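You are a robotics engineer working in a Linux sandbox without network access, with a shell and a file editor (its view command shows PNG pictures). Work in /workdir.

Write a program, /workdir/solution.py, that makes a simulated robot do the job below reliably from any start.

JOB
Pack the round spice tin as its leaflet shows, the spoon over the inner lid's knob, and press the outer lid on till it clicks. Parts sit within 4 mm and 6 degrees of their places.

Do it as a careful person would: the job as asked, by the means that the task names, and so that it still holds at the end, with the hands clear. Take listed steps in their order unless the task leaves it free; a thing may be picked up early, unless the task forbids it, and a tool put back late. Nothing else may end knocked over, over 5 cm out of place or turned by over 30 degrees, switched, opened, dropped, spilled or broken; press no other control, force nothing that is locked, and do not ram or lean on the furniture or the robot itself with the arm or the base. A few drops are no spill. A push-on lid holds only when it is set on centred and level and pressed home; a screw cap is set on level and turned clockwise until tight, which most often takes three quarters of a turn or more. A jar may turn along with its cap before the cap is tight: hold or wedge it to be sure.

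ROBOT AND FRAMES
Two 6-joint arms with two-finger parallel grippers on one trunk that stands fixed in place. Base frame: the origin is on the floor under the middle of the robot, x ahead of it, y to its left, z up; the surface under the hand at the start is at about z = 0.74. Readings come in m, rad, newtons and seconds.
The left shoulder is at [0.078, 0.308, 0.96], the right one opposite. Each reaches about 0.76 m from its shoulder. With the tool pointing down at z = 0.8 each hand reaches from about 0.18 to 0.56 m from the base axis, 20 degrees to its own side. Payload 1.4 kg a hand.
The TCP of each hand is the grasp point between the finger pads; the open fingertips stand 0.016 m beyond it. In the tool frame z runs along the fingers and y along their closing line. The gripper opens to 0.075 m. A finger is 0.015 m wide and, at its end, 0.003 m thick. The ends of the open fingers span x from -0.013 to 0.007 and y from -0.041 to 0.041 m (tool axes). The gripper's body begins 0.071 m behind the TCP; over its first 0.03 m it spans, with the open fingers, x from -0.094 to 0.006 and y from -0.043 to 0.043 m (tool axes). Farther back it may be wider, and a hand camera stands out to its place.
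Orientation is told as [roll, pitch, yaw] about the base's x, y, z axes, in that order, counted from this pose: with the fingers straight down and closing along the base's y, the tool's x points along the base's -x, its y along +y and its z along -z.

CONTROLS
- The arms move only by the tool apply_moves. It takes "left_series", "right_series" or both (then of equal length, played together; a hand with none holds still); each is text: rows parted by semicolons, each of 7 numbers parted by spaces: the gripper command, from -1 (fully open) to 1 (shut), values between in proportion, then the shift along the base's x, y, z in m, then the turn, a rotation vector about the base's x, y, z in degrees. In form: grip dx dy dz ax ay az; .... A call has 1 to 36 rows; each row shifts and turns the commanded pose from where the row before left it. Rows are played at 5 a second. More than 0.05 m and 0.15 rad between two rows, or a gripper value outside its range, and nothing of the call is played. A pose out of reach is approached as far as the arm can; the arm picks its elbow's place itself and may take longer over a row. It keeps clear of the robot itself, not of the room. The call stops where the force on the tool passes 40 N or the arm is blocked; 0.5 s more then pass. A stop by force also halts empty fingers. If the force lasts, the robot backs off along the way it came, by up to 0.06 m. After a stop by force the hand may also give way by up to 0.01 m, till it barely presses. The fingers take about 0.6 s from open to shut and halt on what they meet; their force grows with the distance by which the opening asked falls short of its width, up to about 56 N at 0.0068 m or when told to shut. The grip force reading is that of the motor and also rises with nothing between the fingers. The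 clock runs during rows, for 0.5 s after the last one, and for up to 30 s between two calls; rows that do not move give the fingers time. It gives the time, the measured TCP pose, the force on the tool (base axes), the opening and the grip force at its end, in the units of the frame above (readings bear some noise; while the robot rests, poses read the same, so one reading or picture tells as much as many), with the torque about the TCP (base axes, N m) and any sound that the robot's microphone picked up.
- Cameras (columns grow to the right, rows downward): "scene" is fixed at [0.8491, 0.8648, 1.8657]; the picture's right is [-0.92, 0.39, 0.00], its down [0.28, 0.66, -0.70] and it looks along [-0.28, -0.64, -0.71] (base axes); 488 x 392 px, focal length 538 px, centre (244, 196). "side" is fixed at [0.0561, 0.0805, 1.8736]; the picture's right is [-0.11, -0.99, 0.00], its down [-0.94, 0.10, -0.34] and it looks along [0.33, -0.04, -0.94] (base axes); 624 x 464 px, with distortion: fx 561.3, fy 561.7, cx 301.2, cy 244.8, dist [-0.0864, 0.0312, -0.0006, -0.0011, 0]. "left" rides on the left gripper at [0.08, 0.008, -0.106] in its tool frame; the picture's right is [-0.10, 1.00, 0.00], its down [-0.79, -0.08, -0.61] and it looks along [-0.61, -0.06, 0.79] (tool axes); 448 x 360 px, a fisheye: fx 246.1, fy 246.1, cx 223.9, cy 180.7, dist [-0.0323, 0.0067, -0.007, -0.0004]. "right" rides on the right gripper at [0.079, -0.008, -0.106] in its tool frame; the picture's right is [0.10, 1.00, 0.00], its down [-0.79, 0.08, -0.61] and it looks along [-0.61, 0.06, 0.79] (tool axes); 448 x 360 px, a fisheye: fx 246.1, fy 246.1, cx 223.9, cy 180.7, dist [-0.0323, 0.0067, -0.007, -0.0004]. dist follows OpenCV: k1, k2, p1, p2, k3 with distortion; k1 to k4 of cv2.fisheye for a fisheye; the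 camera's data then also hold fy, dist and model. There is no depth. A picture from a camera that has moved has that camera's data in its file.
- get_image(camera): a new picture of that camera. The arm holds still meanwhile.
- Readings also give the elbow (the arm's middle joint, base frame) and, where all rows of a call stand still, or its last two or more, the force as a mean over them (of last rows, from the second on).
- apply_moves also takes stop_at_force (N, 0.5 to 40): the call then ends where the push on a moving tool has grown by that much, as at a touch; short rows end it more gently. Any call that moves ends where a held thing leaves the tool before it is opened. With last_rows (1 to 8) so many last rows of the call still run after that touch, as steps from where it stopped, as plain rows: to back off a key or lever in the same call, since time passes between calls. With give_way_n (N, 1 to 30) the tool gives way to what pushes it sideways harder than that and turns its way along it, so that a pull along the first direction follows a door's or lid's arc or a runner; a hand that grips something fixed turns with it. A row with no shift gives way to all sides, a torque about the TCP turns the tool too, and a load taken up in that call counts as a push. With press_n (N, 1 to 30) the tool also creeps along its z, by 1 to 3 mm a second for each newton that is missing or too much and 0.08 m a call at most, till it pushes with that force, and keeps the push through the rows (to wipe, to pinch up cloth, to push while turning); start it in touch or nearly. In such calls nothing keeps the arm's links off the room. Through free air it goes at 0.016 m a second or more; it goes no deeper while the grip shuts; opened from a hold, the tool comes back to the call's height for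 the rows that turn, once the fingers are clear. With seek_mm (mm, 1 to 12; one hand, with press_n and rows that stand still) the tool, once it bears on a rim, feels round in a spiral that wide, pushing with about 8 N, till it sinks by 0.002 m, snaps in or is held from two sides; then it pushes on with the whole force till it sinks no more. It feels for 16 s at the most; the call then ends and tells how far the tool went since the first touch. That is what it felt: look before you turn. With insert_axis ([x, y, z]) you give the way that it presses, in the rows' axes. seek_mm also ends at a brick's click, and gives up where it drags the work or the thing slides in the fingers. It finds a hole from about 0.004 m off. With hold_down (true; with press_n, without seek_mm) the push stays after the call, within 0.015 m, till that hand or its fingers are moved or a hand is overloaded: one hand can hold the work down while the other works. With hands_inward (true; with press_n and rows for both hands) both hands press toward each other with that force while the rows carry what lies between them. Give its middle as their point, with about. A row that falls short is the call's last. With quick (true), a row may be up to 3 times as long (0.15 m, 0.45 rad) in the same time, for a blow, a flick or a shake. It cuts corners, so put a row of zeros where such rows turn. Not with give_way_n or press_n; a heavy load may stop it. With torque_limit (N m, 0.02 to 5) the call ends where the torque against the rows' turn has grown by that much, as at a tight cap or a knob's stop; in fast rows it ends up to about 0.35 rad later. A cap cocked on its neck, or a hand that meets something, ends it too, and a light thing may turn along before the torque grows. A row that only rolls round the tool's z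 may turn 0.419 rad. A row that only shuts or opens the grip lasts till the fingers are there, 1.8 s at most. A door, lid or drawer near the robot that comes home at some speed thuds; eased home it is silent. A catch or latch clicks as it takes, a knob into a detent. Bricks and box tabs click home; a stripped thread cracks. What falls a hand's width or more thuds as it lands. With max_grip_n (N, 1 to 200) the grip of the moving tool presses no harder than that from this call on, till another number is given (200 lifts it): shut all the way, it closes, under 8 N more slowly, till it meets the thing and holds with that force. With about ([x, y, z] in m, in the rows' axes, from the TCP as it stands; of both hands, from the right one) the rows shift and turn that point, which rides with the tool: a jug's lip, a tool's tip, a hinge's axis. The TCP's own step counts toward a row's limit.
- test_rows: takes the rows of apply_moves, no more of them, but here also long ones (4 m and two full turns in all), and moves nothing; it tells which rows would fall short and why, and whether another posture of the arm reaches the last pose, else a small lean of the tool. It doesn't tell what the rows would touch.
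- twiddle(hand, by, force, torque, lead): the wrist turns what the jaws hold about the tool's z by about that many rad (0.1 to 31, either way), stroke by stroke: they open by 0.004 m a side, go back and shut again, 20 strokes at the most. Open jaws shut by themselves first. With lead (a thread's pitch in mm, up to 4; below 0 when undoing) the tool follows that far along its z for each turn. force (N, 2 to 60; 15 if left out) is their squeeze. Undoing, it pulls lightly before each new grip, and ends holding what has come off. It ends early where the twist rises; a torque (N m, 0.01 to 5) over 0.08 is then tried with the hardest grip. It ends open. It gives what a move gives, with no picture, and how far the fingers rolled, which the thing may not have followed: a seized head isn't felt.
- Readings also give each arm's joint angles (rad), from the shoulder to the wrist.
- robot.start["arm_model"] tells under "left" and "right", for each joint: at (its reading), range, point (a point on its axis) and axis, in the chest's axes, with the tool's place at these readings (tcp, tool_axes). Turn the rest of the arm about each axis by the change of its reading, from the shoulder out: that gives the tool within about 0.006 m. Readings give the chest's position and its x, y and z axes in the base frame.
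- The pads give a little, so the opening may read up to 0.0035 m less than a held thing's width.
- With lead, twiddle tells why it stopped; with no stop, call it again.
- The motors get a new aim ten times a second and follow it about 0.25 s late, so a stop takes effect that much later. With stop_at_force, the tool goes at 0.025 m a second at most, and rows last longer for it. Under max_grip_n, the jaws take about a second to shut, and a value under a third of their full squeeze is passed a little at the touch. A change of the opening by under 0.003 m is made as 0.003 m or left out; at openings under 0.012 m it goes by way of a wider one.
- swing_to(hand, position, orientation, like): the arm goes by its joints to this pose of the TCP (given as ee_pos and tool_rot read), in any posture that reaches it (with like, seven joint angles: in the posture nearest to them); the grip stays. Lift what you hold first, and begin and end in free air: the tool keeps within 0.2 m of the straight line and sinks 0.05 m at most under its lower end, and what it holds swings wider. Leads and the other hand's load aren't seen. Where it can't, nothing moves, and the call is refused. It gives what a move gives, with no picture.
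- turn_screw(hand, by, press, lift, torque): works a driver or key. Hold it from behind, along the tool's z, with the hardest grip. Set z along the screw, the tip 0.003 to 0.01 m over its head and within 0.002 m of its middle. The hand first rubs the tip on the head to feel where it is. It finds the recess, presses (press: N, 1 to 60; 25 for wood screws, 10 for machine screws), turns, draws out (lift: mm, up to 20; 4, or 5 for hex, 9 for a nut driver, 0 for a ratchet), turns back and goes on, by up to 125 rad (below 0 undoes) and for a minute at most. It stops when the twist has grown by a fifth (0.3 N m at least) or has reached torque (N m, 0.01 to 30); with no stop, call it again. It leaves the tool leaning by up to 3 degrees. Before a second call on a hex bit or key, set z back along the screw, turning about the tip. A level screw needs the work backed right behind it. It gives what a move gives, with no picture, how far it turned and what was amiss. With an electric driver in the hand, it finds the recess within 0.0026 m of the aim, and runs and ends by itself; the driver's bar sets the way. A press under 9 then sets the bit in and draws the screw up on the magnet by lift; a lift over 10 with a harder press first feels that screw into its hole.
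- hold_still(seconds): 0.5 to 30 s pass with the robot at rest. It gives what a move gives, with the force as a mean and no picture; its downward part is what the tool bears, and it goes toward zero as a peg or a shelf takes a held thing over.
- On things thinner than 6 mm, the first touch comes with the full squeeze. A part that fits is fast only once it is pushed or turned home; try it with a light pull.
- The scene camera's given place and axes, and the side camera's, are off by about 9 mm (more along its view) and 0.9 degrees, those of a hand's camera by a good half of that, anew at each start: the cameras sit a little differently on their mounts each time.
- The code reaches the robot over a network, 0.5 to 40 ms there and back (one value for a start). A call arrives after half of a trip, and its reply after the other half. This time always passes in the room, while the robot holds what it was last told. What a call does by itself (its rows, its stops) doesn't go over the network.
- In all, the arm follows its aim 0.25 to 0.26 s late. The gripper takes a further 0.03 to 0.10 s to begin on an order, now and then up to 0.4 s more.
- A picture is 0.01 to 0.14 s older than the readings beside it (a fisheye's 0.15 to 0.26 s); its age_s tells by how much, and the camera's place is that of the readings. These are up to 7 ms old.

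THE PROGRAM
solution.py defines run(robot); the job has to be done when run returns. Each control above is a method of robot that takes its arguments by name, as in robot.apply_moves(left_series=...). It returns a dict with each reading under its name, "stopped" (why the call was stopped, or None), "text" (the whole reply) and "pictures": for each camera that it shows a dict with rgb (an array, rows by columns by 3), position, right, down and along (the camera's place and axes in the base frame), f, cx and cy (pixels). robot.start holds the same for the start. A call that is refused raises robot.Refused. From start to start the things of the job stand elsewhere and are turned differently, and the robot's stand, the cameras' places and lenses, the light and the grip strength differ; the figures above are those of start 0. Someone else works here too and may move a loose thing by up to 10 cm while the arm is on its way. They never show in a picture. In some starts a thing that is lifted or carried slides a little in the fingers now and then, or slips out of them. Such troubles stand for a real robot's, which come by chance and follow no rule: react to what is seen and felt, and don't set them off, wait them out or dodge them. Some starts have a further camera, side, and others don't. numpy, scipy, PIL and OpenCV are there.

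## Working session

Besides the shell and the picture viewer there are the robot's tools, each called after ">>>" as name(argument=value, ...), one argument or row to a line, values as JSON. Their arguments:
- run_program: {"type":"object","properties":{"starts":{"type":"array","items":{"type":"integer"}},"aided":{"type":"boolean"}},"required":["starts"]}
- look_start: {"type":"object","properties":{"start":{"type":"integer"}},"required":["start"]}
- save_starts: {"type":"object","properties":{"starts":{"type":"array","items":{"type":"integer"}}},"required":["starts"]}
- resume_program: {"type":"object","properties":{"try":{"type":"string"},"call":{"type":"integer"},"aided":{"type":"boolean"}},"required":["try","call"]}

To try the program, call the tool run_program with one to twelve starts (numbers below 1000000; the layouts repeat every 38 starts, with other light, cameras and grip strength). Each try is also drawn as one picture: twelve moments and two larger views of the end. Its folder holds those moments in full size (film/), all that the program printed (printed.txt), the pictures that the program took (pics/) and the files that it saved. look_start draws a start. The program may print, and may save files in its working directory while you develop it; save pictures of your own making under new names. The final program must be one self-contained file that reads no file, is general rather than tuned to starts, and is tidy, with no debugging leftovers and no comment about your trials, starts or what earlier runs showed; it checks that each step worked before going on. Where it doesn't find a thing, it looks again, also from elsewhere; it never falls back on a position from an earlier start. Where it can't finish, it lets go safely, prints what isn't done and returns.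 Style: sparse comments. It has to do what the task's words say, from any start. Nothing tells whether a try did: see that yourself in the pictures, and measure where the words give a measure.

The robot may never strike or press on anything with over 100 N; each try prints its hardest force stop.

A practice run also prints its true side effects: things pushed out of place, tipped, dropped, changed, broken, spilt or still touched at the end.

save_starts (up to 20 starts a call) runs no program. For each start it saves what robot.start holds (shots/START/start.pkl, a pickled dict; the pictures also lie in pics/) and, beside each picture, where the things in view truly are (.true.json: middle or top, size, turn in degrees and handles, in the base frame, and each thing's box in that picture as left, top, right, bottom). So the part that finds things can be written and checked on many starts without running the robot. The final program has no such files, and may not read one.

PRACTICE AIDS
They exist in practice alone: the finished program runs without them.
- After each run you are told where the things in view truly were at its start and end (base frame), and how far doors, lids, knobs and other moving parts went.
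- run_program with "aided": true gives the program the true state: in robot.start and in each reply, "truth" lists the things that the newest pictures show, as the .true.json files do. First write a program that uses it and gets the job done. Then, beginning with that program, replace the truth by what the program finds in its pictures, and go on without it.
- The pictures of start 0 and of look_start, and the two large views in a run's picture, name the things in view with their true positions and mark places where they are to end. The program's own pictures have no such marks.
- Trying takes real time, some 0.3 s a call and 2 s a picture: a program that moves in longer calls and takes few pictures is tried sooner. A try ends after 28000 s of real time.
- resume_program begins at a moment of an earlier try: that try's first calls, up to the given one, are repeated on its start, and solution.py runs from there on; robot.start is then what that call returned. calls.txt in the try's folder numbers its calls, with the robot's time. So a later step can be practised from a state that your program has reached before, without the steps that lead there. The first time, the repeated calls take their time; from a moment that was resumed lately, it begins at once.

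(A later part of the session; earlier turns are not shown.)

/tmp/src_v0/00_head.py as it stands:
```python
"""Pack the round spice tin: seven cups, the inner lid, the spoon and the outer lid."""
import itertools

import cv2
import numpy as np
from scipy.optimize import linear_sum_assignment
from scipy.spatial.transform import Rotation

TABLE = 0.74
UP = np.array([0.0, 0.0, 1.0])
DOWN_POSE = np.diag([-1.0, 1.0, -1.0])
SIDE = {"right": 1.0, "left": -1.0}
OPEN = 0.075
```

View /workdir/view/a.png

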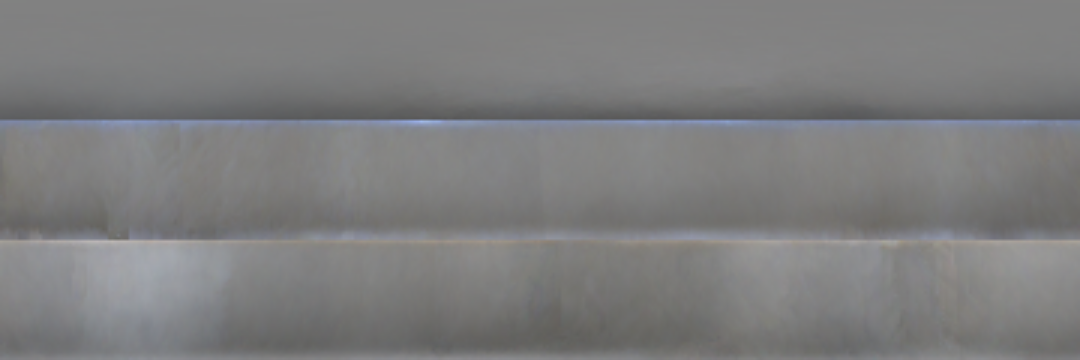

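```bash
cd /workdir && ls -la . src tools exp runs && wc -l src/*.py && cat src/00_head.py src/10_geometry.py src/20_picture.py
```

```text
.:
total 120
drwxr-xr-x 10 agent agent  4096 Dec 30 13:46 .
drwxr-xr-x 22 root  root   4096 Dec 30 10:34 ..
drwxr-xr-x  2 agent agent  4096 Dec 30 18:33 exp
drwxr-xr-x  2 agent agent  4096 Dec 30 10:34 pics
drwxr-xr-x 28 agent agent  4096 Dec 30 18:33 runs
drwxr-xr-x 40 agent agent  4096 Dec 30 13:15 shots
-rw-r--r--  1 agent agent 79021 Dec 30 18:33 solution.py
drwxr-xr-x  2 agent agent  4096 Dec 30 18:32 src
drwxr-xr-x  3 agent agent  4096 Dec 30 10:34 start0
drwxr-xr-x  2 agent agent  4096 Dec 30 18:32 tools
drwxr-xr-x  2 agent agent  4096 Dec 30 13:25 view

exp:
total 48
drwxr-xr-x  2 agent agent 4096 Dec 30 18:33 .
drwxr-xr-x 10 agent agent 4096 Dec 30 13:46 ..
-rw-r--r--  1 agent agent 4082 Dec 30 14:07 aid.py
-rw-r--r--  1 agent agent 1520 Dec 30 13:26 base.py
-rw-r--r--  1 agent agent 5385 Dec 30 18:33 dbg.py
-rw-r--r--  1 agent agent 1771 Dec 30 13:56 e1.py
-rw-r--r--  1 agent agent 1309 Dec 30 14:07 e2.py
-rw-r--r--  1 agent agent 3264 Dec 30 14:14 e3.py
-rw-r--r--  1 agent agent  797 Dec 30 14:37 e4.py
-rw-r--r--  1 agent agent 1326 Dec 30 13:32 kin.py
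-rw-r--r--  1 agent agent  622 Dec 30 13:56 rec.py

runs:
total 112
drwxr-xr-x 28 agent agent 4096 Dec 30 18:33 .
drwxr-xr-x 10 agent agent 4096 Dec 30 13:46 ..
drwxr-xr-x  3 agent agent 4096 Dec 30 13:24 003_start2
drwxr-xr-x  4 agent agent 4096 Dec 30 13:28 004_start2
drwxr-xr-x  4 agent agent 4096 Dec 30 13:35 005_start2
drwxr-xr-x  4 agent agent 4096 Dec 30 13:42 006_start0
drwxr-xr-x  4 agent agent 4096 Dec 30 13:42 006_start12
drwxr-xr-x  4 agent agent 4096 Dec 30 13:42 006_start21
drwxr-xr-x  4 agent agent 4096 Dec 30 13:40 006_start7
drwxr-xr-x  4 agent agent 4096 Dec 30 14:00 007_start0
drwxr-xr-x  4 agent agent 4096 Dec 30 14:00 007_start12
drwxr-xr-x  4 agent agent 4096 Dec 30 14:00 007_start7
drwxr-xr-x  4 agent agent 4096 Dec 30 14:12 008_start2
drwxr-xr-x  4 agent agent 4096 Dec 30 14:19 009_start0
drwxr-xr-x  4 agent agent 4096 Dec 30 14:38 010_start1
drwxr-xr-x  4 agent agent 4096 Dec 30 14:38 010_start12
drwxr-xr-x  4 agent agent 4096 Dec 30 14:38 010_start14
drwxr-xr-x  4 agent agent 4096 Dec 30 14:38 010_start17
drwxr-xr-x  4 agent agent 4096 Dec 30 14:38 010_start23
drwxr-xr-x  4 agent agent 4096 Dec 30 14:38 010_start26
drwxr-xr-x  4 agent agent 4096 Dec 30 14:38 010_start3
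drwxr-xr-x  4 agent agent 4096 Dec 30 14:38 010_start30
drwxr-xr-x  4 agent agent 4096 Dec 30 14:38 010_start5
drwxr-xr-x  4 agent agent 4096 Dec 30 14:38 010_start9
drwxr-xr-x  4 agent agent 4096 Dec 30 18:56 011_start0
drwxr-xr-x  4 agent agent 4096 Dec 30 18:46 011_start2
drwxr-xr-x  4 agent agent 4096 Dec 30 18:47 011_start5
drwxr-xr-x  4 agent agent 4096 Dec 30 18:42 011_start9

src:
total 100
drwxr-xr-x  2 agent agent  4096 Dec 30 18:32 .
drwxr-xr-x 10 agent agent  4096 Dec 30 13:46 ..
-rw-r--r--  1 agent agent   425 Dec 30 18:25 00_head.py
-rw-r--r--  1 agent agent  3578 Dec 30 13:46 10_geometry.py
-rw-r--r--  1 agent agent 13587 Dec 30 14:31 20_picture.py
-rw-r--r--  1 agent agent  7632 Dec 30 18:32 30_belief.py
-rw-r--r--  1 agent agent  8045 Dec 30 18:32 40_arm.py
-rw-r--r--  1 agent agent  8102 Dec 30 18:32 50_view.py
-rw-r--r--  1 agent agent  9386 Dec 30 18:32 55_scene.py
-rw-r--r--  1 agent agent  9346 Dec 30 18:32 60_plan.py
-rw-r--r--  1 agent agent  8234 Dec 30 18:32 70_job.py
-rw-r--r--  1 agent agent  5293 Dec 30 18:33 80_pack.py

tools:
total 128
drwxr-xr-x  2 agent agent 4096 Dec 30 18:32 .
drwxr-xr-x 10 agent agent 4096 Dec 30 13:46 ..
-rw-r--r--  1 agent agent  200 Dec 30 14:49 all_find.sh
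-rw-r--r--  1 agent agent 1863 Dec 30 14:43 anchored.py
-rw-r--r--  1 agent agent  269 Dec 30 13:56 build.py
-rw-r--r--  1 agent agent  617 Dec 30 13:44 cam.py
-rw-r--r--  1 agent agent  379 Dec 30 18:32 ed.py
-rw-r--r--  1 agent agent  536 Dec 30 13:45 finger.npy
-rw-r--r--  1 agent agent 3924 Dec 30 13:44 fingers.py
-rw-r--r--  1 agent agent 1001 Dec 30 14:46 free_cam.py
-rw-r--r--  1 agent agent 2846 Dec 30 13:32 kin.py
-rw-r--r--  1 agent agent 1337 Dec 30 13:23 leaf.py
-rw-r--r--  1 agent agent 4914 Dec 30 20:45 lib.py
-rw-r--r--  1 agent agent  750 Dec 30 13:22 sheet.py
-rw-r--r--  1 agent agent  745 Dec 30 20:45 show.py
-rw-r--r--  1 agent agent 1049 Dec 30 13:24 stack.py
-rw-r--r--  1 agent agent  457 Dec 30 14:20 stops.py
-rw-r--r--  1 agent agent 2257 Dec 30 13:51 t_ba.py
-rw-r--r--  1 agent agent 1260 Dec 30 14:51 t_contrast.py
-rw-r--r--  1 agent agent 2386 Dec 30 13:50 t_err.py
-rw-r--r--  1 agent agent 2356 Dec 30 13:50 t_err2.py
-rw-r--r--  1 agent agent 2165 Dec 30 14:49 t_find.py
-rw-r--r--  1 agent agent 1061 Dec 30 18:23 t_joint.py
-rw-r--r--  1 agent agent  874 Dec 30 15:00 t_leaf.py
-rw-r--r--  1 agent agent 1127 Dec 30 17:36 t_mark.py
-rw-r--r--  1 agent agent  629 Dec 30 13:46 t_mount.py
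-rw-r--r--  1 agent agent 2761 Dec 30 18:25 t_plan.py
-rw-r--r--  1 agent agent 2628 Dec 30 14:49 t_prior.py
-rw-r--r--  1 agent agent 1098 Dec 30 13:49 t_prof.py
-rw-r--r--  1 agent agent  833 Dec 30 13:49 t_show.py
-rw-r--r--  1 agent agent 2934 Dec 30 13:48 t_true.py
   16 src/00_head.py
  131 src/10_geometry.py
  264 src/20_picture.py
  166 src/30_belief.py
  164 src/40_arm.py
  164 src/50_view.py
  169 src/55_scene.py
  166 src/60_plan.py
  170 src/70_job.py
  119 src/80_pack.py
 1529 total
"""Pack the round spice tin: seven cups, the inner lid, the spoon and the outer lid."""
import collections
import itertools

import cv2
import numpy as np
from scipy.optimize import linear_sum_assignment
from scipy.spatial.transform import Rotation

TABLE = 0.74
UP = np.array([0.0, 0.0, 1.0])
DOWN_POSE = np.diag([-1.0, 1.0, -1.0])
SIDE = {"right": 1.0, "left": -1.0}
OPEN = 0.075
FINGERTIP = np.array([0.002, 0.0, 0.016])


# ---------------------------------------------------------------- geometry

def rx(a):
    c, s = np.cos(a), np.sin(a)
    return np.array([[1, 0, 0], [0, c, -s], [0, s, c]])


def ry(a):
    c, s = np.cos(a), np.sin(a)
    return np.array([[c, 0, s], [0, 1, 0], [-s, 0, c]])


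def rz(a):
    c, s = np.cos(a), np.sin(a)
    return np.array([[c, -s, 0], [s, c, 0], [0, 0, 1]])


def turn(vector):
    return cv2.Rodrigues(np.asarray(vector, float))[0]


def turn_vector(R):
    return Rotation.from_matrix(R).as_rotvec()


def norm(v):
    return float(np.linalg.norm(v))


def unit(v):
    return v / (np.linalg.norm(v, axis=-1, keepdims=True) + 1e-12)


def wrap(a):
    return (a + np.pi) % (2 * np.pi) - np.pi


def along(angle):
    return np.array([np.cos(angle), np.sin(angle)])


def bearing(v):
    return float(np.arctan2(v[1], v[0]))


def at(xy, z):
    return np.array([xy[0], xy[1], z])


def circle(radius, z, n):
    a = (np.arange(n) + 0.5) * 2 * np.pi / n
    return np.stack([radius * np.cos(a), radius * np.sin(a), np.full(n, z)], 1)


def tool_axes(heading, pitch=0.0):
    """Fingers down, then leant by pitch so that they point toward the heading."""
    return rz(heading) @ ry(-pitch) @ DOWN_POSE


class Pose:
    def __init__(self, p, R=np.eye(3)):
        self.p, self.R = np.array(p, float), np.array(R, float)

    def __matmul__(self, other):
        return Pose(self.out(other.p), self.R @ other.R)

    def inv(self):
        return Pose(-self.R.T @ self.p, self.R.T)

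    def out(self, points):
        return points @ self.R.T + self.p

    def into(self, points):
        return (points - self.p) @ self.R

    def moved(self, shift, rotation=(0, 0, 0)):
        return Pose(self.p + shift, turn(rotation) @ self.R)


# ---------------------------------------------------------------- arm model

JOINT_LOW = np.array([-2.583, -1.5359, 0.0349, -1.5359, 0.0349, -2.0595])
JOINT_HIGH = np.array([3.019, 2.0595, 3.0543, 1.5359, 3.1067, 2.0595])
UPPER_ARM, FOREARM, WRIST = 0.264, np.array([-0.06, 0.0, 0.245]), 0.074
HAND = np.array([0.044, 0.0, 0.1662])


def shoulder(hand):
    return np.array([0.06, -0.3 * SIDE[hand], 0.96])


def chain(hand, q):
    """The tool's pose, and a point on each joint's axis with that axis."""
    s = SIDE[hand]
    p, R = shoulder(hand), rz(s * q[0])
    points, axes = [p], [s * UP]
    for angle, link in zip(q[1:4], ([0.02, 0, 0], [0, 0, UPPER_ARM], FOREARM)):
        p = p + R @ link
        R = R @ ry(angle)
        points.append(p)
        axes.append(R[:, 1])
    p = p + WRIST * R[:, 2]
    R = R @ rx(s * (q[4] - np.pi / 2))
    points += [p, p]
    axes += [s * R[:, 0], s * R[:, 2]]
    R = R @ rz(s * q[5])
    return Pose(p + R @ HAND, R), np.array(points), np.array(axes)


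def forward(hand, q):
    return chain(hand, q)[0]


def inverse(hand, pose):
    s = SIDE[hand]
    w = pose.p - pose.R @ HAND - shoulder(hand)
    swing = bearing(w)
    M = rz(-swing) @ pose.R
    slope, lean = np.arctan2(M[0, 2], M[2, 2]) % (2 * np.pi), -np.arcsin(M[1, 2])
    roll = bearing((rx(-lean) @ ry(-slope) @ M)[:, 0])
    u, v = norm(w[:2]) - 0.02 - WRIST * np.sin(slope), w[2] - WRIST * np.cos(slope)
    length = norm(FOREARM)
    c = (u * u + v * v - UPPER_ARM ** 2 - length ** 2) / (2 * UPPER_ARM * length)
    if abs(c) > 1:
        return None
    bend = np.arccos(c)
    q2 = np.arctan2(u, v) - np.arctan2(length * np.sin(bend), UPPER_ARM + length * c)
    q3 = bend + np.arctan2(-FOREARM[0], FOREARM[2])
    return np.array([s * swing, q2, q3, slope - q2 - q3, np.pi / 2 + s * lean, s * roll])


# ---------------------------------------------------------------- pictures

# One finger in the tool frame, y counted from its inner face: outer edge, end, inner edge.
FINGER_OUTLINE = np.array([
    [4.9, 15.7, -24], [5.4, 11.7, -16], [5.8, 8.0, -8], [6.3, 6.2, 0], [7.3, 2.6, 16], [7.3, 0, 16],
    [-3.5, 0, 16], [-11.2, 0, 8], [-17.7, 0, 0], [-23.0, 0, -8]]) / 1000
FINGER_TIP_HULL = np.vstack([FINGER_OUTLINE, [[5, 0, -24], [-34, 0, -24]] / np.array(1000)])
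FINGER_ROOT_HULL = np.array([
    [5, 16, -24], [5, 0, -24], [-34, 0, -24], [5, 27, -52], [5, 0, -66], [5, 27, -64],
    [-90, 0, -60], [-90, 20, -66]]) / 1000
FINGER_BLUR = np.array([-0.0005, 0.0, -0.002])
BODY_HULL = np.array([[x, y, z] for x in (-94, 8) for y in (-50, 0, 50) for z in (-67, -100)]) / 1000


def camera_mount(hand):
    s = SIDE[hand]
    look = unit(np.array([-0.6094, 0.06 * s, 0.7906]))
    right = np.array([0.0979 * s, 0.9952, 0.0])
    right = unit(right - look * (look @ right))
    return Pose([0.0795, -0.0079 * s, -0.107], np.stack([right, np.cross(look, right), look], 1))


# Brightness, warmth and greenness from log colours, so that shade changes only the first.
FEATURES = np.array([[1 / 3, 1, -1], [1 / 3, 0, 2], [1 / 3, -1, -1]], np.float32)
BRIGHTER, DARKER, WARMER = (1, 0, 0), (-1, 0, 0), (0, 1, 0)
BLUER = (1, -0.5, -1 / 6)


def sample(image, uv):
    uv = uv.astype(np.float32)
    flat = uv if uv.ndim == 3 else uv.reshape(1, -1, 2)
    out = cv2.remap(image, flat, None, cv2.INTER_LINEAR, borderMode=cv2.BORDER_REPLICATE)
    return out.reshape(uv.shape[:-1] + image.shape[2:])


class Picture:
    def __init__(self, data):
        self.rgb = np.asarray(data["rgb"], np.float32)
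        self.smooth = cv2.GaussianBlur(self.rgb, (0, 0), 0.7)
        self.level = cv2.GaussianBlur(self.rgb, (0, 0), 3.0) + 14
        self.pose = Pose(data["position"], np.stack([data["right"], data["down"], data["along"]], 1))
        self.f = np.array([data["f"], data.get("fy", data["f"])])
        self.centre = np.array([data["cx"], data["cy"]])
        self.model, self.dist = data.get("model"), data.get("dist")
        self.fields, self.free = {}, np.zeros(self.rgb.shape[:2], np.uint8)
        self.free[2:-2, 2:-2] = 1
        if self.model == "fisheye":
            v, u = np.indices(self.free.shape)
            self.free[np.hypot(u - self.centre[0], v - self.centre[1]) > 0.97 * self.f[0]] = 0

    def pixels(self, C):
        """Picture coordinates of points given in the camera's frame."""
        if self.model == "fisheye":
            r = np.hypot(C[..., 0], C[..., 1]) + 1e-12
            t = np.minimum(np.arctan2(r, C[..., 2]), 1.4)
            s, k = t * t, self.dist
            plane = C[..., :2] * (t * (1 + s * (k[0] + s * (k[1] + s * (k[2] + s * k[3])))) / r)[..., None]
        else:
            plane = C[..., :2] / np.maximum(C[..., 2:], 1e-3)
            if self.dist is not None:
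                k1, k2, p1, p2, k3 = self.dist
                x, y = plane[..., 0], plane[..., 1]
                s = np.minimum(x * x + y * y, 1.0)
                k = 1 + s * (k1 + s * (k2 + s * k3))
                plane = np.stack([x * k + 2 * p1 * x * y + p2 * (s + 2 * x * x),
                                  y * k + 2 * p2 * x * y + p1 * (s + 2 * y * y)], -1)
        return plane * self.f + self.centre

    def project(self, points):
        return self.pixels(self.pose.into(points))

    def cells(self, uv):
        """Row and column of the nearest pixels."""
        return tuple(np.clip(uv[..., 1 - k] + 0.5, 0, self.free.shape[k] - 1).astype(int) for k in (0, 1))

    def shows(self, uv):
        return self.free[self.cells(uv)] > 0

    def edge_field(self, contrast, blur):
        """For each pixel and each of 16 directions: is there an edge of that contrast near?"""
        if (contrast, blur) not in self.fields:
            slope = np.stack([cv2.Sobel(self.smooth, cv2.CV_32F, *d) / 8 / self.level @ FEATURES
                              for d in ((1, 0), (0, 1))], -1)
            ways = circle(1.0, 0.0, 16) @ rz(np.pi / 16)
            if contrast is not None:
                slope = np.array([contrast], np.float32) @ slope
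            across, power = slope @ ways[:, :2].T.astype(np.float32), (slope ** 2).sum((2, 3))[..., None]
            share = ((across if contrast is None else np.maximum(across, 0)) ** 2).sum(2) / (power + 1e-9)
            field = (share ** 4 - (0.2 if contrast is None else 0.1)) * power / (power + 0.05 ** 2)
            self.fields[contrast, blur] = cv2.GaussianBlur(field * self.free[..., None], (0, 0), blur)
        return self.fields[contrast, blur]

    def cover(self, C):
        """Blank out what the convex body with the corners C (camera frame) hides."""
        if C[:, 2].min() < 0.005:
            return
        C = np.concatenate([C * k + C[:, None] * (1 - k) for k in (0.25, 0.5)]).reshape(-1, 3) if len(C) < 20 else C
        hull = cv2.convexHull(np.round(self.pixels(C)).astype(np.int32))
        cv2.fillConvexPoly(self.free, hull, 0)
        cv2.polylines(self.free, [hull], True, 0, 5)

    def cover_gripper(self, mount, width):
        self.cover(mount.into(BODY_HULL))
        for side, hull in itertools.product((-1, 1), (FINGER_TIP_HULL, FINGER_ROOT_HULL)):
            self.cover(mount.into((hull + [0, width / 2, 0]) * [1, side, 1]))


class Outline:
    """Points of an edge in a body's frame, with its direction there and the way out of the body.

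    contrast weighs the change of the colour features outward across the edge (None takes any
    change), facing bounds how squarely a point may face the eye, and blur shifts the edge, in pixels.
    """

    def __init__(self, points, tangents, outward, contrast=None, facing=(-1, 1), blur=0.0):
        self.points, self.tangents, self.outward = points, tangents, outward
        self.contrast, self.facing, self.blur = contrast, facing, blur

    def only(self, keep):
        return Outline(self.points[keep], self.tangents[keep], self.outward[keep],
                       self.contrast, self.facing, self.blur)

    def faces(self, eye):
        facing = (unit(eye - self.points) * self.outward).sum(1)
        return (facing >= self.facing[0]) & (facing <= self.facing[1])


def round_outline(radius, z, n, x=0.0, **kind):
    """A circle's outline; a radius below zero makes it that of a hole."""
    outward = circle(1.0, 0.0, n)
    return Outline(circle(radius, z, n) + [x, 0, 0], np.cross(UP, outward), outward, **kind)


def straight_outline(segments, spacing, **kind):
    """The outline of segments (from, to, outward)."""
    pieces = []
    for a, b, outward in np.array(segments, float):
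        n = max(2, int(norm(b - a) / spacing))
        pieces += [(a + (b - a) * (k + 0.5) / n, unit(b - a), outward) for k in range(n)]
    return Outline(*np.array(pieces).transpose(1, 0, 2), **kind)


def edge_normals(picture, outline, C, R):
    """Pixels and outward normals of an outline whose points are at C and axes are R in the camera frame."""
    uv = picture.pixels(C)
    turned = np.swapaxes(R, -1, -2)
    normal = unit(picture.pixels(C + 1e-4 * outline.tangents @ turned) - uv)[..., ::-1] * [1, -1]
    side = (np.cross(outline.tangents, outline.outward) @ turned * C).sum(-1)
    return uv, normal * -np.sign(side)[..., None]


def edge_profiles(picture, outline, pose, reach):
    """Edge strength along the outline's normals in the picture; pose is the body's in the camera frame."""
    C = pose.out(outline.points)
    uv, normal = edge_normals(picture, outline, C, pose.R)
    tangent = normal[:, ::-1] * [1, -1]
    steps = np.arange(-np.ceil(2 * reach) / 2, reach + 0.1, 0.5)
    line = uv[:, None] + (steps[:, None] + outline.blur) * normal[:, None]
    change = sum(sample(picture.smooth, line + (k * tangent + 0.6 * normal)[:, None])
                 - sample(picture.smooth, line + (k * tangent - 0.6 * normal)[:, None]) for k in (-1, 1))
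    change = (change / 2.4 / sample(picture.level, line)) @ FEATURES
    if outline.contrast is None:
        power = np.linalg.norm(change, axis=-1)
    else:
        power = np.maximum(change @ np.array(outline.contrast, np.float32), 0)
    seen = picture.shows(uv) & (C[:, 2] > 0.01)
    return uv, normal, steps, power * picture.shows(line) * seen[:, None], seen


def edge_votes(picture, outlines, p, R, blur):
    """For many poses (p, R, camera frame) at once: the mean support of the outlines, 0 to 1."""
    total, seen, count = 0.0, 0, 0
    for outline in outlines:
        C = outline.points @ np.swapaxes(R, -1, -2) + p[:, None]
        uv, normal = edge_normals(picture, outline, C, R)
        field, (v, u) = picture.edge_field(outline.contrast, blur), picture.cells(uv)
        way = np.round(np.arctan2(normal[..., 1], normal[..., 0]) / (2 * np.pi) * 16).astype(int) % 16
        shown = (picture.free[v, u] > 0) & (C[..., 2] > 0.01)
        total, seen, count = total + (field[v, u, way] * shown).sum(1), seen + shown.sum(1), count + u.shape[1]
    return total / np.maximum(seen, 0.7 * count)


def twist_between(a, b):
    return np.r_[b.p - a.p, cv2.Rodrigues(b.R @ a.R.T)[0][:, 0]]


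class Fit:
    """Fit of outlines to the edges in one picture, under a Gaussian prior of the unknowns x.

    poses(x) gives the pose in the camera's frame for each outline. Each outline may also be
    off by a fraction of a pixel as a whole, in size and place.
    """

    def __init__(self, picture, outlines, poses, mean, covariance, start=None, widest=12.0):
        n, root = len(mean), np.linalg.cholesky(covariance)
        z = np.zeros(n + 3 * len(outlines))
        if start is not None:
            z[:n] = np.linalg.solve(root, start - mean)
        x = mean + root @ z[:n]
        here = poses(x)
        slopes = np.array([[twist_between(a, b) for a, b in zip(here, poses(x + step))] for step in root.T * 0.1]) * 10
        doubt = [np.sqrt(np.mean((self.measure(picture, outline, pose, 1)[0] @ slopes[:, i].T) ** 2) * n)
                 for i, (outline, pose) in enumerate(zip(outlines, here))]
        reaches = np.clip(2 * np.array(doubt) + 1.5, 2, widest)
        for _ in range(int(np.log(reaches.max() / 2) / 0.35) + 3):
            rows = []
            for i, (outline, pose) in enumerate(zip(outlines, poses(mean + root @ z[:n]))):
                J, normal, offset, weight, seen = self.measure(picture, outline, pose, reaches[i])
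                own = np.zeros((len(J), len(z) - n))
                own[:, 3 * i:3 * i + 3] = np.c_[np.full(len(J), 0.25), 0.15 * normal]
                rows.append((np.c_[J @ slopes[:, i].T, own], offset - own @ z[n:], weight, seen))
            J, offset, weight = (np.concatenate([row[k] for row in rows]) for k in range(3))
            scale, step = np.repeat(reaches, [len(row[0]) for row in rows]), np.zeros(len(z))
            for share in (1, 0.5, 0.3, 0.3):
                w = weight / (1 + ((offset - J @ step) / (share * scale)) ** 2) ** 2
                H = J.T @ (w[:, None] * J) + np.eye(len(z))
                step = np.linalg.solve(H, J.T @ (w * offset) - z)
            z, reaches = z + step, np.maximum(0.7 * reaches, 2)
        self.x, self.strain = mean + root @ z[:n], float(z @ z)
        self.covariance = root @ np.linalg.inv(H)[:n, :n] @ root.T
        self.seen = np.array([row[3].sum() for row in rows])
        self.found = np.array([((np.abs(o - j @ step) < 0.9) & (w > 0.25)).sum() for j, o, w, _ in rows])
        self.match = self.found / np.maximum(self.seen, 1)

    @staticmethod
    def measure(picture, outline, pose, reach):
        uv, normal, steps, power, seen = edge_profiles(picture, outline, pose, reach + 1)
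        peak = np.zeros_like(power)
        peak[:, 1:-1] = power[:, 1:-1] * (power[:, 1:-1] > power[:, :-2]) * (power[:, 1:-1] >= power[:, 2:])
        k = np.clip((np.sqrt(peak) * np.exp(-(steps / reach) ** 2)).argmax(1), 1, len(steps) - 2)
        i = np.arange(len(k))
        before, top, after = power[i, k - 1], power[i, k], power[i, k + 1]
        offset = steps[k] + 0.25 * np.clip((after - before) / (2 * top - before - after + 1e-9), -1, 1)
        weight = peak[i, k] ** 2 / (peak[i, k] ** 2 + 0.05 ** 2) * (before * after > 0)
        C = pose.out(outline.points)
        slope = np.stack([((picture.pixels(C + step) - uv) * normal).sum(1) for step in np.eye(3) * 1e-5], 1) * 1e5
        return np.c_[slope, np.cross(C - pose.p, slope)], normal, offset, weight, seen


def finger_outline(side, width):
    corners = (FINGER_OUTLINE + [0, width / 2, 0]) * [1, side, 1]
    segments = [(a, b, [0, side * np.sign(b[2] - a[2]), a[2] == b[2]])
                for a, b in zip(corners, corners[1:]) if norm((b - a)[1:]) > 0]
    return straight_outline(segments, 0.002, contrast=BRIGHTER)


def calibrate_mount(hand, picture, width):
    """The camera's true pose in the tool frame, from the outline of the open fingers."""
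    nominal = camera_mount(hand)
    fingers = [finger_outline(side, width) for side in (-1, 1)]

    def poses(x):
        return [nominal.moved(x[:3], x[3:]).inv()] * 2

    def votes(shift):
        pose = nominal.moved(shift).inv()
        return sum(np.minimum(edge_profiles(picture, f, pose, 2)[3].max(1), 0.2).sum() for f in fingers)

    grid = np.arange(-0.014, 0.0141, 0.002)
    shifts = [nominal.R @ [u, v, w] for u in grid for v in grid for w in (-0.007, 0, 0.007)]
    fit = Fit(picture, fingers, poses, np.zeros(6), np.diag([0.005] * 3 + [0.003] * 3) ** 2,
              np.r_[max(shifts, key=votes), 0, 0, 0], 5)
    return nominal.moved(fit.x[:3] + FINGER_BLUR, fit.x[3:]), float(fit.match.mean())
```

```bash
cd /workdir && cat src/30_belief.py src/40_arm.py
```

```text
# ---------------------------------------------------------------- what is known

class Belief:
    """One Gaussian over the arms' errors and the things' places, in named slots."""

    def __init__(self):
        self.mean, self.covariance, self.slots = np.zeros(0), np.zeros((0, 0)), {}

    def __getitem__(self, key):
        return self.mean[self.slots[key]]

    def spread(self, key):
        return np.sqrt(np.diag(self.covariance)[self.slots[key]])

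    def reset(self, key, spread):
        if key not in self.slots:
            more = len(spread)
            self.slots[key] = len(self.mean) + np.arange(more)
            self.mean, self.covariance = np.pad(self.mean, (0, more)), np.pad(self.covariance, (0, more))
        self.fade(key, spread, 0.0)

    def fade(self, key, spread, keep=1.0):
        i = self.slots[key]
        keep = np.broadcast_to(keep, i.shape)
        self.mean[i] *= keep
        self.covariance[i] *= keep[:, None]
        self.covariance[:, i] *= keep
        self.covariance[i, i] += np.square(spread)

    def index(self, keys):
        return np.concatenate([self.slots[key] for key in keys])

    def values(self, i, x):
        mean = self.mean.copy()
        mean[i] = x
        return {key: mean[slot] for key, slot in self.slots.items()}

    def condition(self, i, mean, covariance):
        before = self.covariance[np.ix_(i, i)]
        gain = np.linalg.solve(before, self.covariance[i]).T
        self.mean += gain @ (mean - self.mean[i])
        self.covariance += gain @ (covariance - before) @ gain.T
        self.covariance = (self.covariance + self.covariance.T) / 2


def slack(across=0.0, height=0.0, tilt=0.0, yaw=0.0):
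    return np.maximum([across, across, height, tilt, tilt, yaw], 1e-5)


class Grip:
    """Where the fingertips take a thing (x, z in its frame), and the hand's headings relative to it."""

    def __init__(self, x, z, width, opening, force, turns=None, cost=0.0):
        self.point, self.width, self.opening, self.force = np.array([x, 0, z]), width, opening, force
        self.turns, self.cost = turns, cost

    def hold(self, turned, pitch):
        """The tool's pose in the thing's frame."""
        R = tool_axes(turned, pitch)
        return Pose(self.point - R @ FINGERTIP, R)


class Shape:
    """Edges to fit, of which so many are telling; solids are upright cylinders (x, radius, bottom, top)."""

    def __init__(self, outlines, solids, grips=(), telling=1):
        self.outlines, self.solids, self.grips, self.telling = outlines, solids, grips, telling
        self.radius = max([x + radius for x, radius, _, _ in solids], default=0.0)
        self.height = max([top for _, _, _, top in solids], default=0.0)


class Thing:
    """A part: it stands on the table, or rides on its carrier (the tin or a hand)."""

    def __init__(self, belief, name, shape):
        self.belief, self.name, self.shape = belief, name, shape
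        self.carrier = self.rest = None
        self.doubted, self.sightings, self.colours = False, 0, []

    @property
    def known(self):
        return self.rest is not None

    @property
    def outlines(self):
        return self.shape.outlines

    @property
    def keys(self):
        return [self.name] + (self.carrier.keys if self.carrier else [])

    def local_at(self, values):
        return self.rest @ Pose(values[self.name][:3], turn(values[self.name][3:]))

    def pose_at(self, values):
        return self.carrier.pose_at(values) @ self.local_at(values) if self.carrier else self.local_at(values)

    @property
    def local(self):
        return self.local_at(self.belief)

    @property
    def pose(self):
        return self.pose_at(self.belief)

    @property
    def xy(self):
        return self.pose.p[:2]

    def put(self, pose, spread, carrier=None):
        self.carrier, self.rest = carrier, carrier.pose.inv() @ pose if carrier else pose
        self.belief.reset(self.name, spread)

    def loosen(self, spread):
        self.belief.fade(self.name, spread)

    def hides(self, points, eye):
        """Which of the points (base frame) this thing hides from the eye."""
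        pose = self.pose
        P, E = pose.into(points), pose.into(eye)
        ray, hidden = E - P, np.zeros(len(P), bool)
        rise = np.maximum(ray[:, 2], 1e-6)
        for x, radius, bottom, top in self.shape.solids:
            start = P[:, :2] - [x, 0]
            first, last = np.clip((bottom - P[:, 2]) / rise, 0, 1), np.clip((top - P[:, 2]) / rise, 0, 1)
            nearest = np.clip(-(start * ray[:, :2]).sum(1) / ((ray[:, :2] ** 2).sum(1) + 1e-12), first, last)
            through = np.linalg.norm(start + nearest[:, None] * ray[:, :2], axis=1) < radius + 0.0015
            if self.shape is TIN:
                leaves = np.linalg.norm(start + last[:, None] * ray[:, :2], axis=1) > radius - 0.003
                through = np.where(np.linalg.norm(start, axis=1) < radius, leaves, through)
            hidden |= through & (P[:, 2] < top - 0.003)
        return hidden


NEAR, FAR = (0.0, 1), (-1, 0.15)
TIN = Shape([round_outline(0.0902, 0.056, 140, contrast=WARMER)], [(0, 0.090, 0, 0.056)])
CUP = Shape([round_outline(0.0266, 0.042, 48, contrast=BLUER, blur=-0.5),
             round_outline(0.0278, 0.042, 48, contrast=WARMER, blur=0.3)],
            [(0, 0.028, 0, 0.042)], [Grip(0, 0.035, 0.055, OPEN, 30)])
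WHITE_CUP = Shape([round_outline(0.0278, 0.042, 48, contrast=WARMER), round_outline(0.0278, 0.042, 48, contrast=DARKER)],
                  CUP.solids, CUP.grips)
INNER_KNOB = [round_outline(0.0075, 0.003, 20, contrast=BRIGHTER, facing=NEAR),
              round_outline(0.0075, 0.0205, 20, contrast=BRIGHTER, facing=FAR)]
INNER_LID = Shape([round_outline(0.0858, 0.003, 120, contrast=WARMER)] + INNER_KNOB,
                  [(0, 0.086, 0, 0.003), (0, 0.0075, 0, 0.022)], [Grip(0, 0.008, 0.015, 0.042, 45)], 3)
OUTER_LID = Shape([round_outline(0.0895, 0.0255, 100, contrast=WARMER, facing=(-0.6, 1)),
                   round_outline(0.0855, 0.030, 100, contrast=WARMER, facing=(-1, -0.7)),
                   round_outline(0.0935, 0.0115, 100, contrast=WARMER, facing=(-0.1, 1)),
                   round_outline(0.015, 0.048, 32, contrast=BRIGHTER, facing=FAR)],
                  [(0, 0.094, 0, 0.012), (0, 0.090, 0, 0.030), (0, 0.015, 0, 0.050)], [Grip(0, 0.036, 0.030, 0.058, 56)], 3)
BOWL = 0.055
ENDWISE = np.radians([0, 25, -25, 50, -50, 180, 155, -155, 130, -130])
SPOON = Shape([round_outline(0.0125, 0.008, 32, facing=FAR), round_outline(0.0125, 0.0, 32, facing=NEAR),
               round_outline(-0.009, 0.008, 24, facing=FAR), round_outline(-0.009, 0.0, 24, facing=NEAR),
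               round_outline(0.0145, 0.014, 32, BOWL, facing=(-1, 0.4)),
               straight_outline([[(0.015, y, 0.006), (0.039, y, 0.006), (0, np.sign(y), 0)]
                                 for y in (-0.0047, 0.0047)], 0.002)],
              [(0, 0.0125, 0, 0.008), (0.027, 0.014, 0, 0.002), (BOWL, 0.015, 0, 0.014)],
              [Grip(0.026, 0.002, 0.009, 0.030, 45, [0.0]), Grip(0.026, 0.002, 0.009, 0.030, 45, [np.pi]),
               Grip(BOWL, 0.006, 0.028, 0.050, 30, ENDWISE, 1.5), Grip(0, 0.002, 0.025, 0.047, 30, ENDWISE, 1.0)], 5)
# The leaflet's frame has its origin in the middle of the lower edge and x pointing into the stand.
LEAFLET_HALF, LEAFLET_DEPTH, LEAFLET_HEIGHT = 0.21, 0.193, 0.265
LEAFLET = Shape([straight_outline([[(0, -LEAFLET_HALF, 0.003), (0, LEAFLET_HALF, 0.003), (-1, 0, 0)]] + [
    [(0, y, 0.003), (LEAFLET_DEPTH / 2, y, LEAFLET_HEIGHT / 2), (0, np.sign(y), 0)]
    for y in (-LEAFLET_HALF, LEAFLET_HALF)], 0.012, contrast=WARMER)], [])

# ---------------------------------------------------------------- arms

class Trouble(Exception):
    """A step did not work; the text says which."""


MID_POSTURE = np.array([0.4, 0.6, 1.3, 1.0, 1.57, 0.0])
# How an arm differs from its readings, in mm and mrad. The rows are the joints' offsets, their change
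# with posture, gear play, passing drift, and the errors of the flange and of the stand.
ARM_BIAS = np.array([[1.1, 7.0, -2.6, 0, 0, 0], [-1.6, 3.4, -3.3, -11.3, -11.5, -1.8], [2.7, 1.9, 1.3, 1.2, 1.9, 1.9],
                     [0, 0, 0, 0, 0, 0], [-0.8, 0, -0.9, -1.3, -1.6, -1.3], [-2.2, 0, -2.8, 4.1, -13.6, 0.4]]) / 1000
ARM_SPREAD = np.array([[2.5, 4, 4, 35, 35, 35], [2.5, 4, 3, 3, 4, 2], [1.7, 0.7, 0.7, 0.7, 1, 2.5],
                       [2, 1.6, 1, 2.3, 1.6, 2.9], [0.6, 0.6, 0.8, 3, 3, 5], [1.5, 2, 1.5, 3, 3.5, 1]]) / 1000
PLAY, DRIFT = ARM_BIAS[2], ARM_SPREAD[3]
MOST_TRIM = np.array([0.015, 0.015, 0.02, 0.06, 0.06, 0.06])


def heading_of(hand, pose):
    """The tool's heading, within half a turn of the way from the shoulder to it."""
    outward = bearing(pose.p - shoulder(hand))
    return outward + wrap(bearing(pose.R[:, 1]) - np.pi / 2 - outward)


def line(hand, a, b, step):
    """Poses from a to b that turn about the vertical, so that a load stays upright."""
    first, last = heading_of(hand, a), heading_of(hand, b)
    lean = rz(-first) @ a.R
    change = turn_vector(rz(-last) @ b.R @ lean.T)
    n = int(max(norm(b.p - a.p) / step, np.hypot(last - first, norm(change)) / 0.13)) + 1
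    return [Pose(a.p + (b.p - a.p) * k, rz(first + (last - first) * k) @ turn(change * k) @ lean)
            for k in np.arange(1, n + 1) / n]


class Arm:
    """Moves one hand in the true frame, through the estimate of how it differs from its readings."""

    def __init__(self, robot, belief, hand):
        self.robot, self.belief, self.hand, self.keys = robot, belief, hand, [hand]
        belief.reset(hand, ARM_SPREAD.ravel())
        self.q, self.lag, self.grip, self.cut_short = None, np.zeros(6), -1.0, False
        self.load = self.held_width = None
        self.read(robot.start)
        self.mount = camera_mount(hand)
        self.aim, self.target, self.trim = self.reading, self.pose, np.zeros(6)

    def read(self, reply):
        rotation = Rotation.from_euler("xyz", reply[self.hand + "_tool_rot"]).as_matrix()
        self.reading = Pose(reply[self.hand + "_ee_pos"], rotation @ DOWN_POSE)
        self.width, self.force = reply[self.hand + "_grip_width"], np.array(reply[self.hand + "_wrist_force"])
        q = inverse(self.hand, self.reading)
        if q is None or q[2] < 0.5:
            q = np.delete(reply[self.hand + "_joint angles"], 2)
        if self.q is not None:
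            self.lag = np.clip(self.lag - (q - self.q) / PLAY, -1, 1)
            keep, spread = np.ones(36), np.zeros(36)
            keep[18:24] = np.exp(-np.abs(q - self.q) / 0.08 - 0.05)
            spread[18:24] = DRIFT * np.sqrt(1 - keep[18:24] ** 2)
            self.belief.fade(self.hand, spread, keep)
        self.q = q

    def true_pose(self, q, lag, errors):
        offset, gain, play, drift, flange, stand = errors.reshape(6, 6) + ARM_BIAS
        q = q + offset + gain * (q - MID_POSTURE) + lag * play + drift
        # The wrist's errors are largely made up for at the shoulder.
        q[0] += 0.29 * offset[4]
        shift, pivot = stand[:3] + [0.26 * offset[3], 0, 0], shoulder(self.hand)
        pose = forward(self.hand, q) @ Pose(flange[:3], turn(flange[3:]))
        return Pose(pivot + shift, turn(stand[3:])) @ pose.moved(-pivot)

    def pose_at(self, values):
        return self.true_pose(self.q, self.lag, values[self.hand])

    @property
    def pose(self):
        return self.pose_at(self.belief)

    def motor_pose(self, pose):
        """What the readings say when the tool truly is at this pose."""
        goal = Pose(pose.p - self.pose.p + self.reading.p, pose.R)
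        for _ in range(4):
            q = inverse(self.hand, goal)
            if q is None:
                q = inverse(self.hand, goal.moved(0.03 * unit(shoulder(self.hand) - goal.p)))
            if q is None:
                raise Trouble(f"the {self.hand} hand cannot reach that far")
            miss = twist_between(self.true_pose(q, 0.0, self.belief[self.hand]), pose)
            goal = forward(self.hand, q).moved(miss[:3], miss[3:])
        return goal

    def strain(self, pose, margin=0.06):
        """How awkward a pose is for the joints; infinite if it is out of reach."""
        q = inverse(self.hand, pose)
        if q is None:
            return np.inf
        q = q - self.belief[self.hand][:6]
        play = np.r_[np.minimum(q - JOINT_LOW, JOINT_HIGH - q), (q[2] - 0.45) / 2]
        if play.min() < margin:
            return np.inf
        return float((np.maximum(0.25 - play, 0) ** 2).sum() / 0.01 + (q[5] / 1.5) ** 2 + ((q[4] - np.pi / 2) / 0.6) ** 2)

    def play(self, aims, rest=2, **options):
        """Send motor poses as rows; returns the last reply. It ends early where a call is cut short."""
        rows = []
        for aim in list(aims) + [None] * rest:
            step = np.zeros(6) if aim is None else twist_between(self.aim, aim)
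            n = int(max(norm(step[:3]) / 0.048, norm(step[3:]) / 0.145)) + 1
            rows += ["%.4f %.6f %.6f %.6f %.4f %.4f %.4f" % (self.grip, *step[:3] / n, *np.degrees(step[3:]) / n)] * n
            self.aim = aim or self.aim
        for i in range(0, len(rows), 36):
            reply = self.robot.apply_moves(**{self.hand + "_series": "; ".join(rows[i:i + 36])}, **options)
            self.read(reply)
            self.cut_short = bool(reply["stopped"]) or "out of reach" in reply["text"]
            if self.cut_short:
                self.aim, self.target, self.trim = self.reading, self.pose, np.zeros(6)
                break
        if self.load:
            self.load.loosen(slack(0.0003, 0.0003, 0.004, 0.002))
        return reply

    def move(self, *poses, step=0.04, rest=2, **options):
        path = []
        for pose in poses:
            path += line(self.hand, self.target, pose, step)
            self.target = pose
        return self.play([self.motor_pose(pose).moved(self.trim[:3], self.trim[3:]) for pose in path], rest, **options)

    def travel(self, *poses):
        self.trim = np.zeros(6)
        reply = self.move(*poses, step=0.03 if self.load else 0.045)
        if self.cut_short and norm(self.pose.p - poses[-1].p) > 0.02:
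            raise Trouble(f"the {self.hand} arm was stopped on its way ({reply['stopped'] or 'out of reach'})")

    def miss(self, pose):
        """How far the foot of the load, or else the fingertips, are from their place at this pose of the tool."""
        here = self.pose
        point = here.into(self.load.pose.p) if self.load else FINGERTIP
        return pose.out(point) - here.out(point)

    def steer(self, pose, gain=(0.7, 0.7, 0.7)):
        """Go to a pose near by, with the aim shifted against the friction that the last move showed."""
        here, shift = self.pose, self.miss(self.target)
        rotation = turn_vector(self.target.R @ here.R.T)
        rotation *= 0.8 * (norm(rotation) > 0.012)
        lever = (self.load.pose.p if self.load else here.out(FINGERTIP)) - here.p
        self.trim += np.r_[shift * gain - np.cross(rotation, lever), rotation]
        self.trim = np.clip(self.trim, -MOST_TRIM, MOST_TRIM)
        self.move(pose, step=0.012)

    def settle(self, pose, across, height, tries=5):
        for attempt in range(tries + 1):
            miss = self.miss(pose)
            off = np.array([norm(miss[:2]) > across] * 2 + [abs(miss[2]) > height])
            if not off.any() or attempt == tries:
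                return not off.any()
            self.steer(pose, np.where(off, 0.8, 0.2))

    def open(self, width=OPEN):
        self.grip = float(np.clip(1 - 2 * width / OPEN, -1, 1))
        self.play([], rest=4)

    def shut(self, force):
        self.grip = 1.0
        self.play([], rest=8, max_grip_n=force)
```

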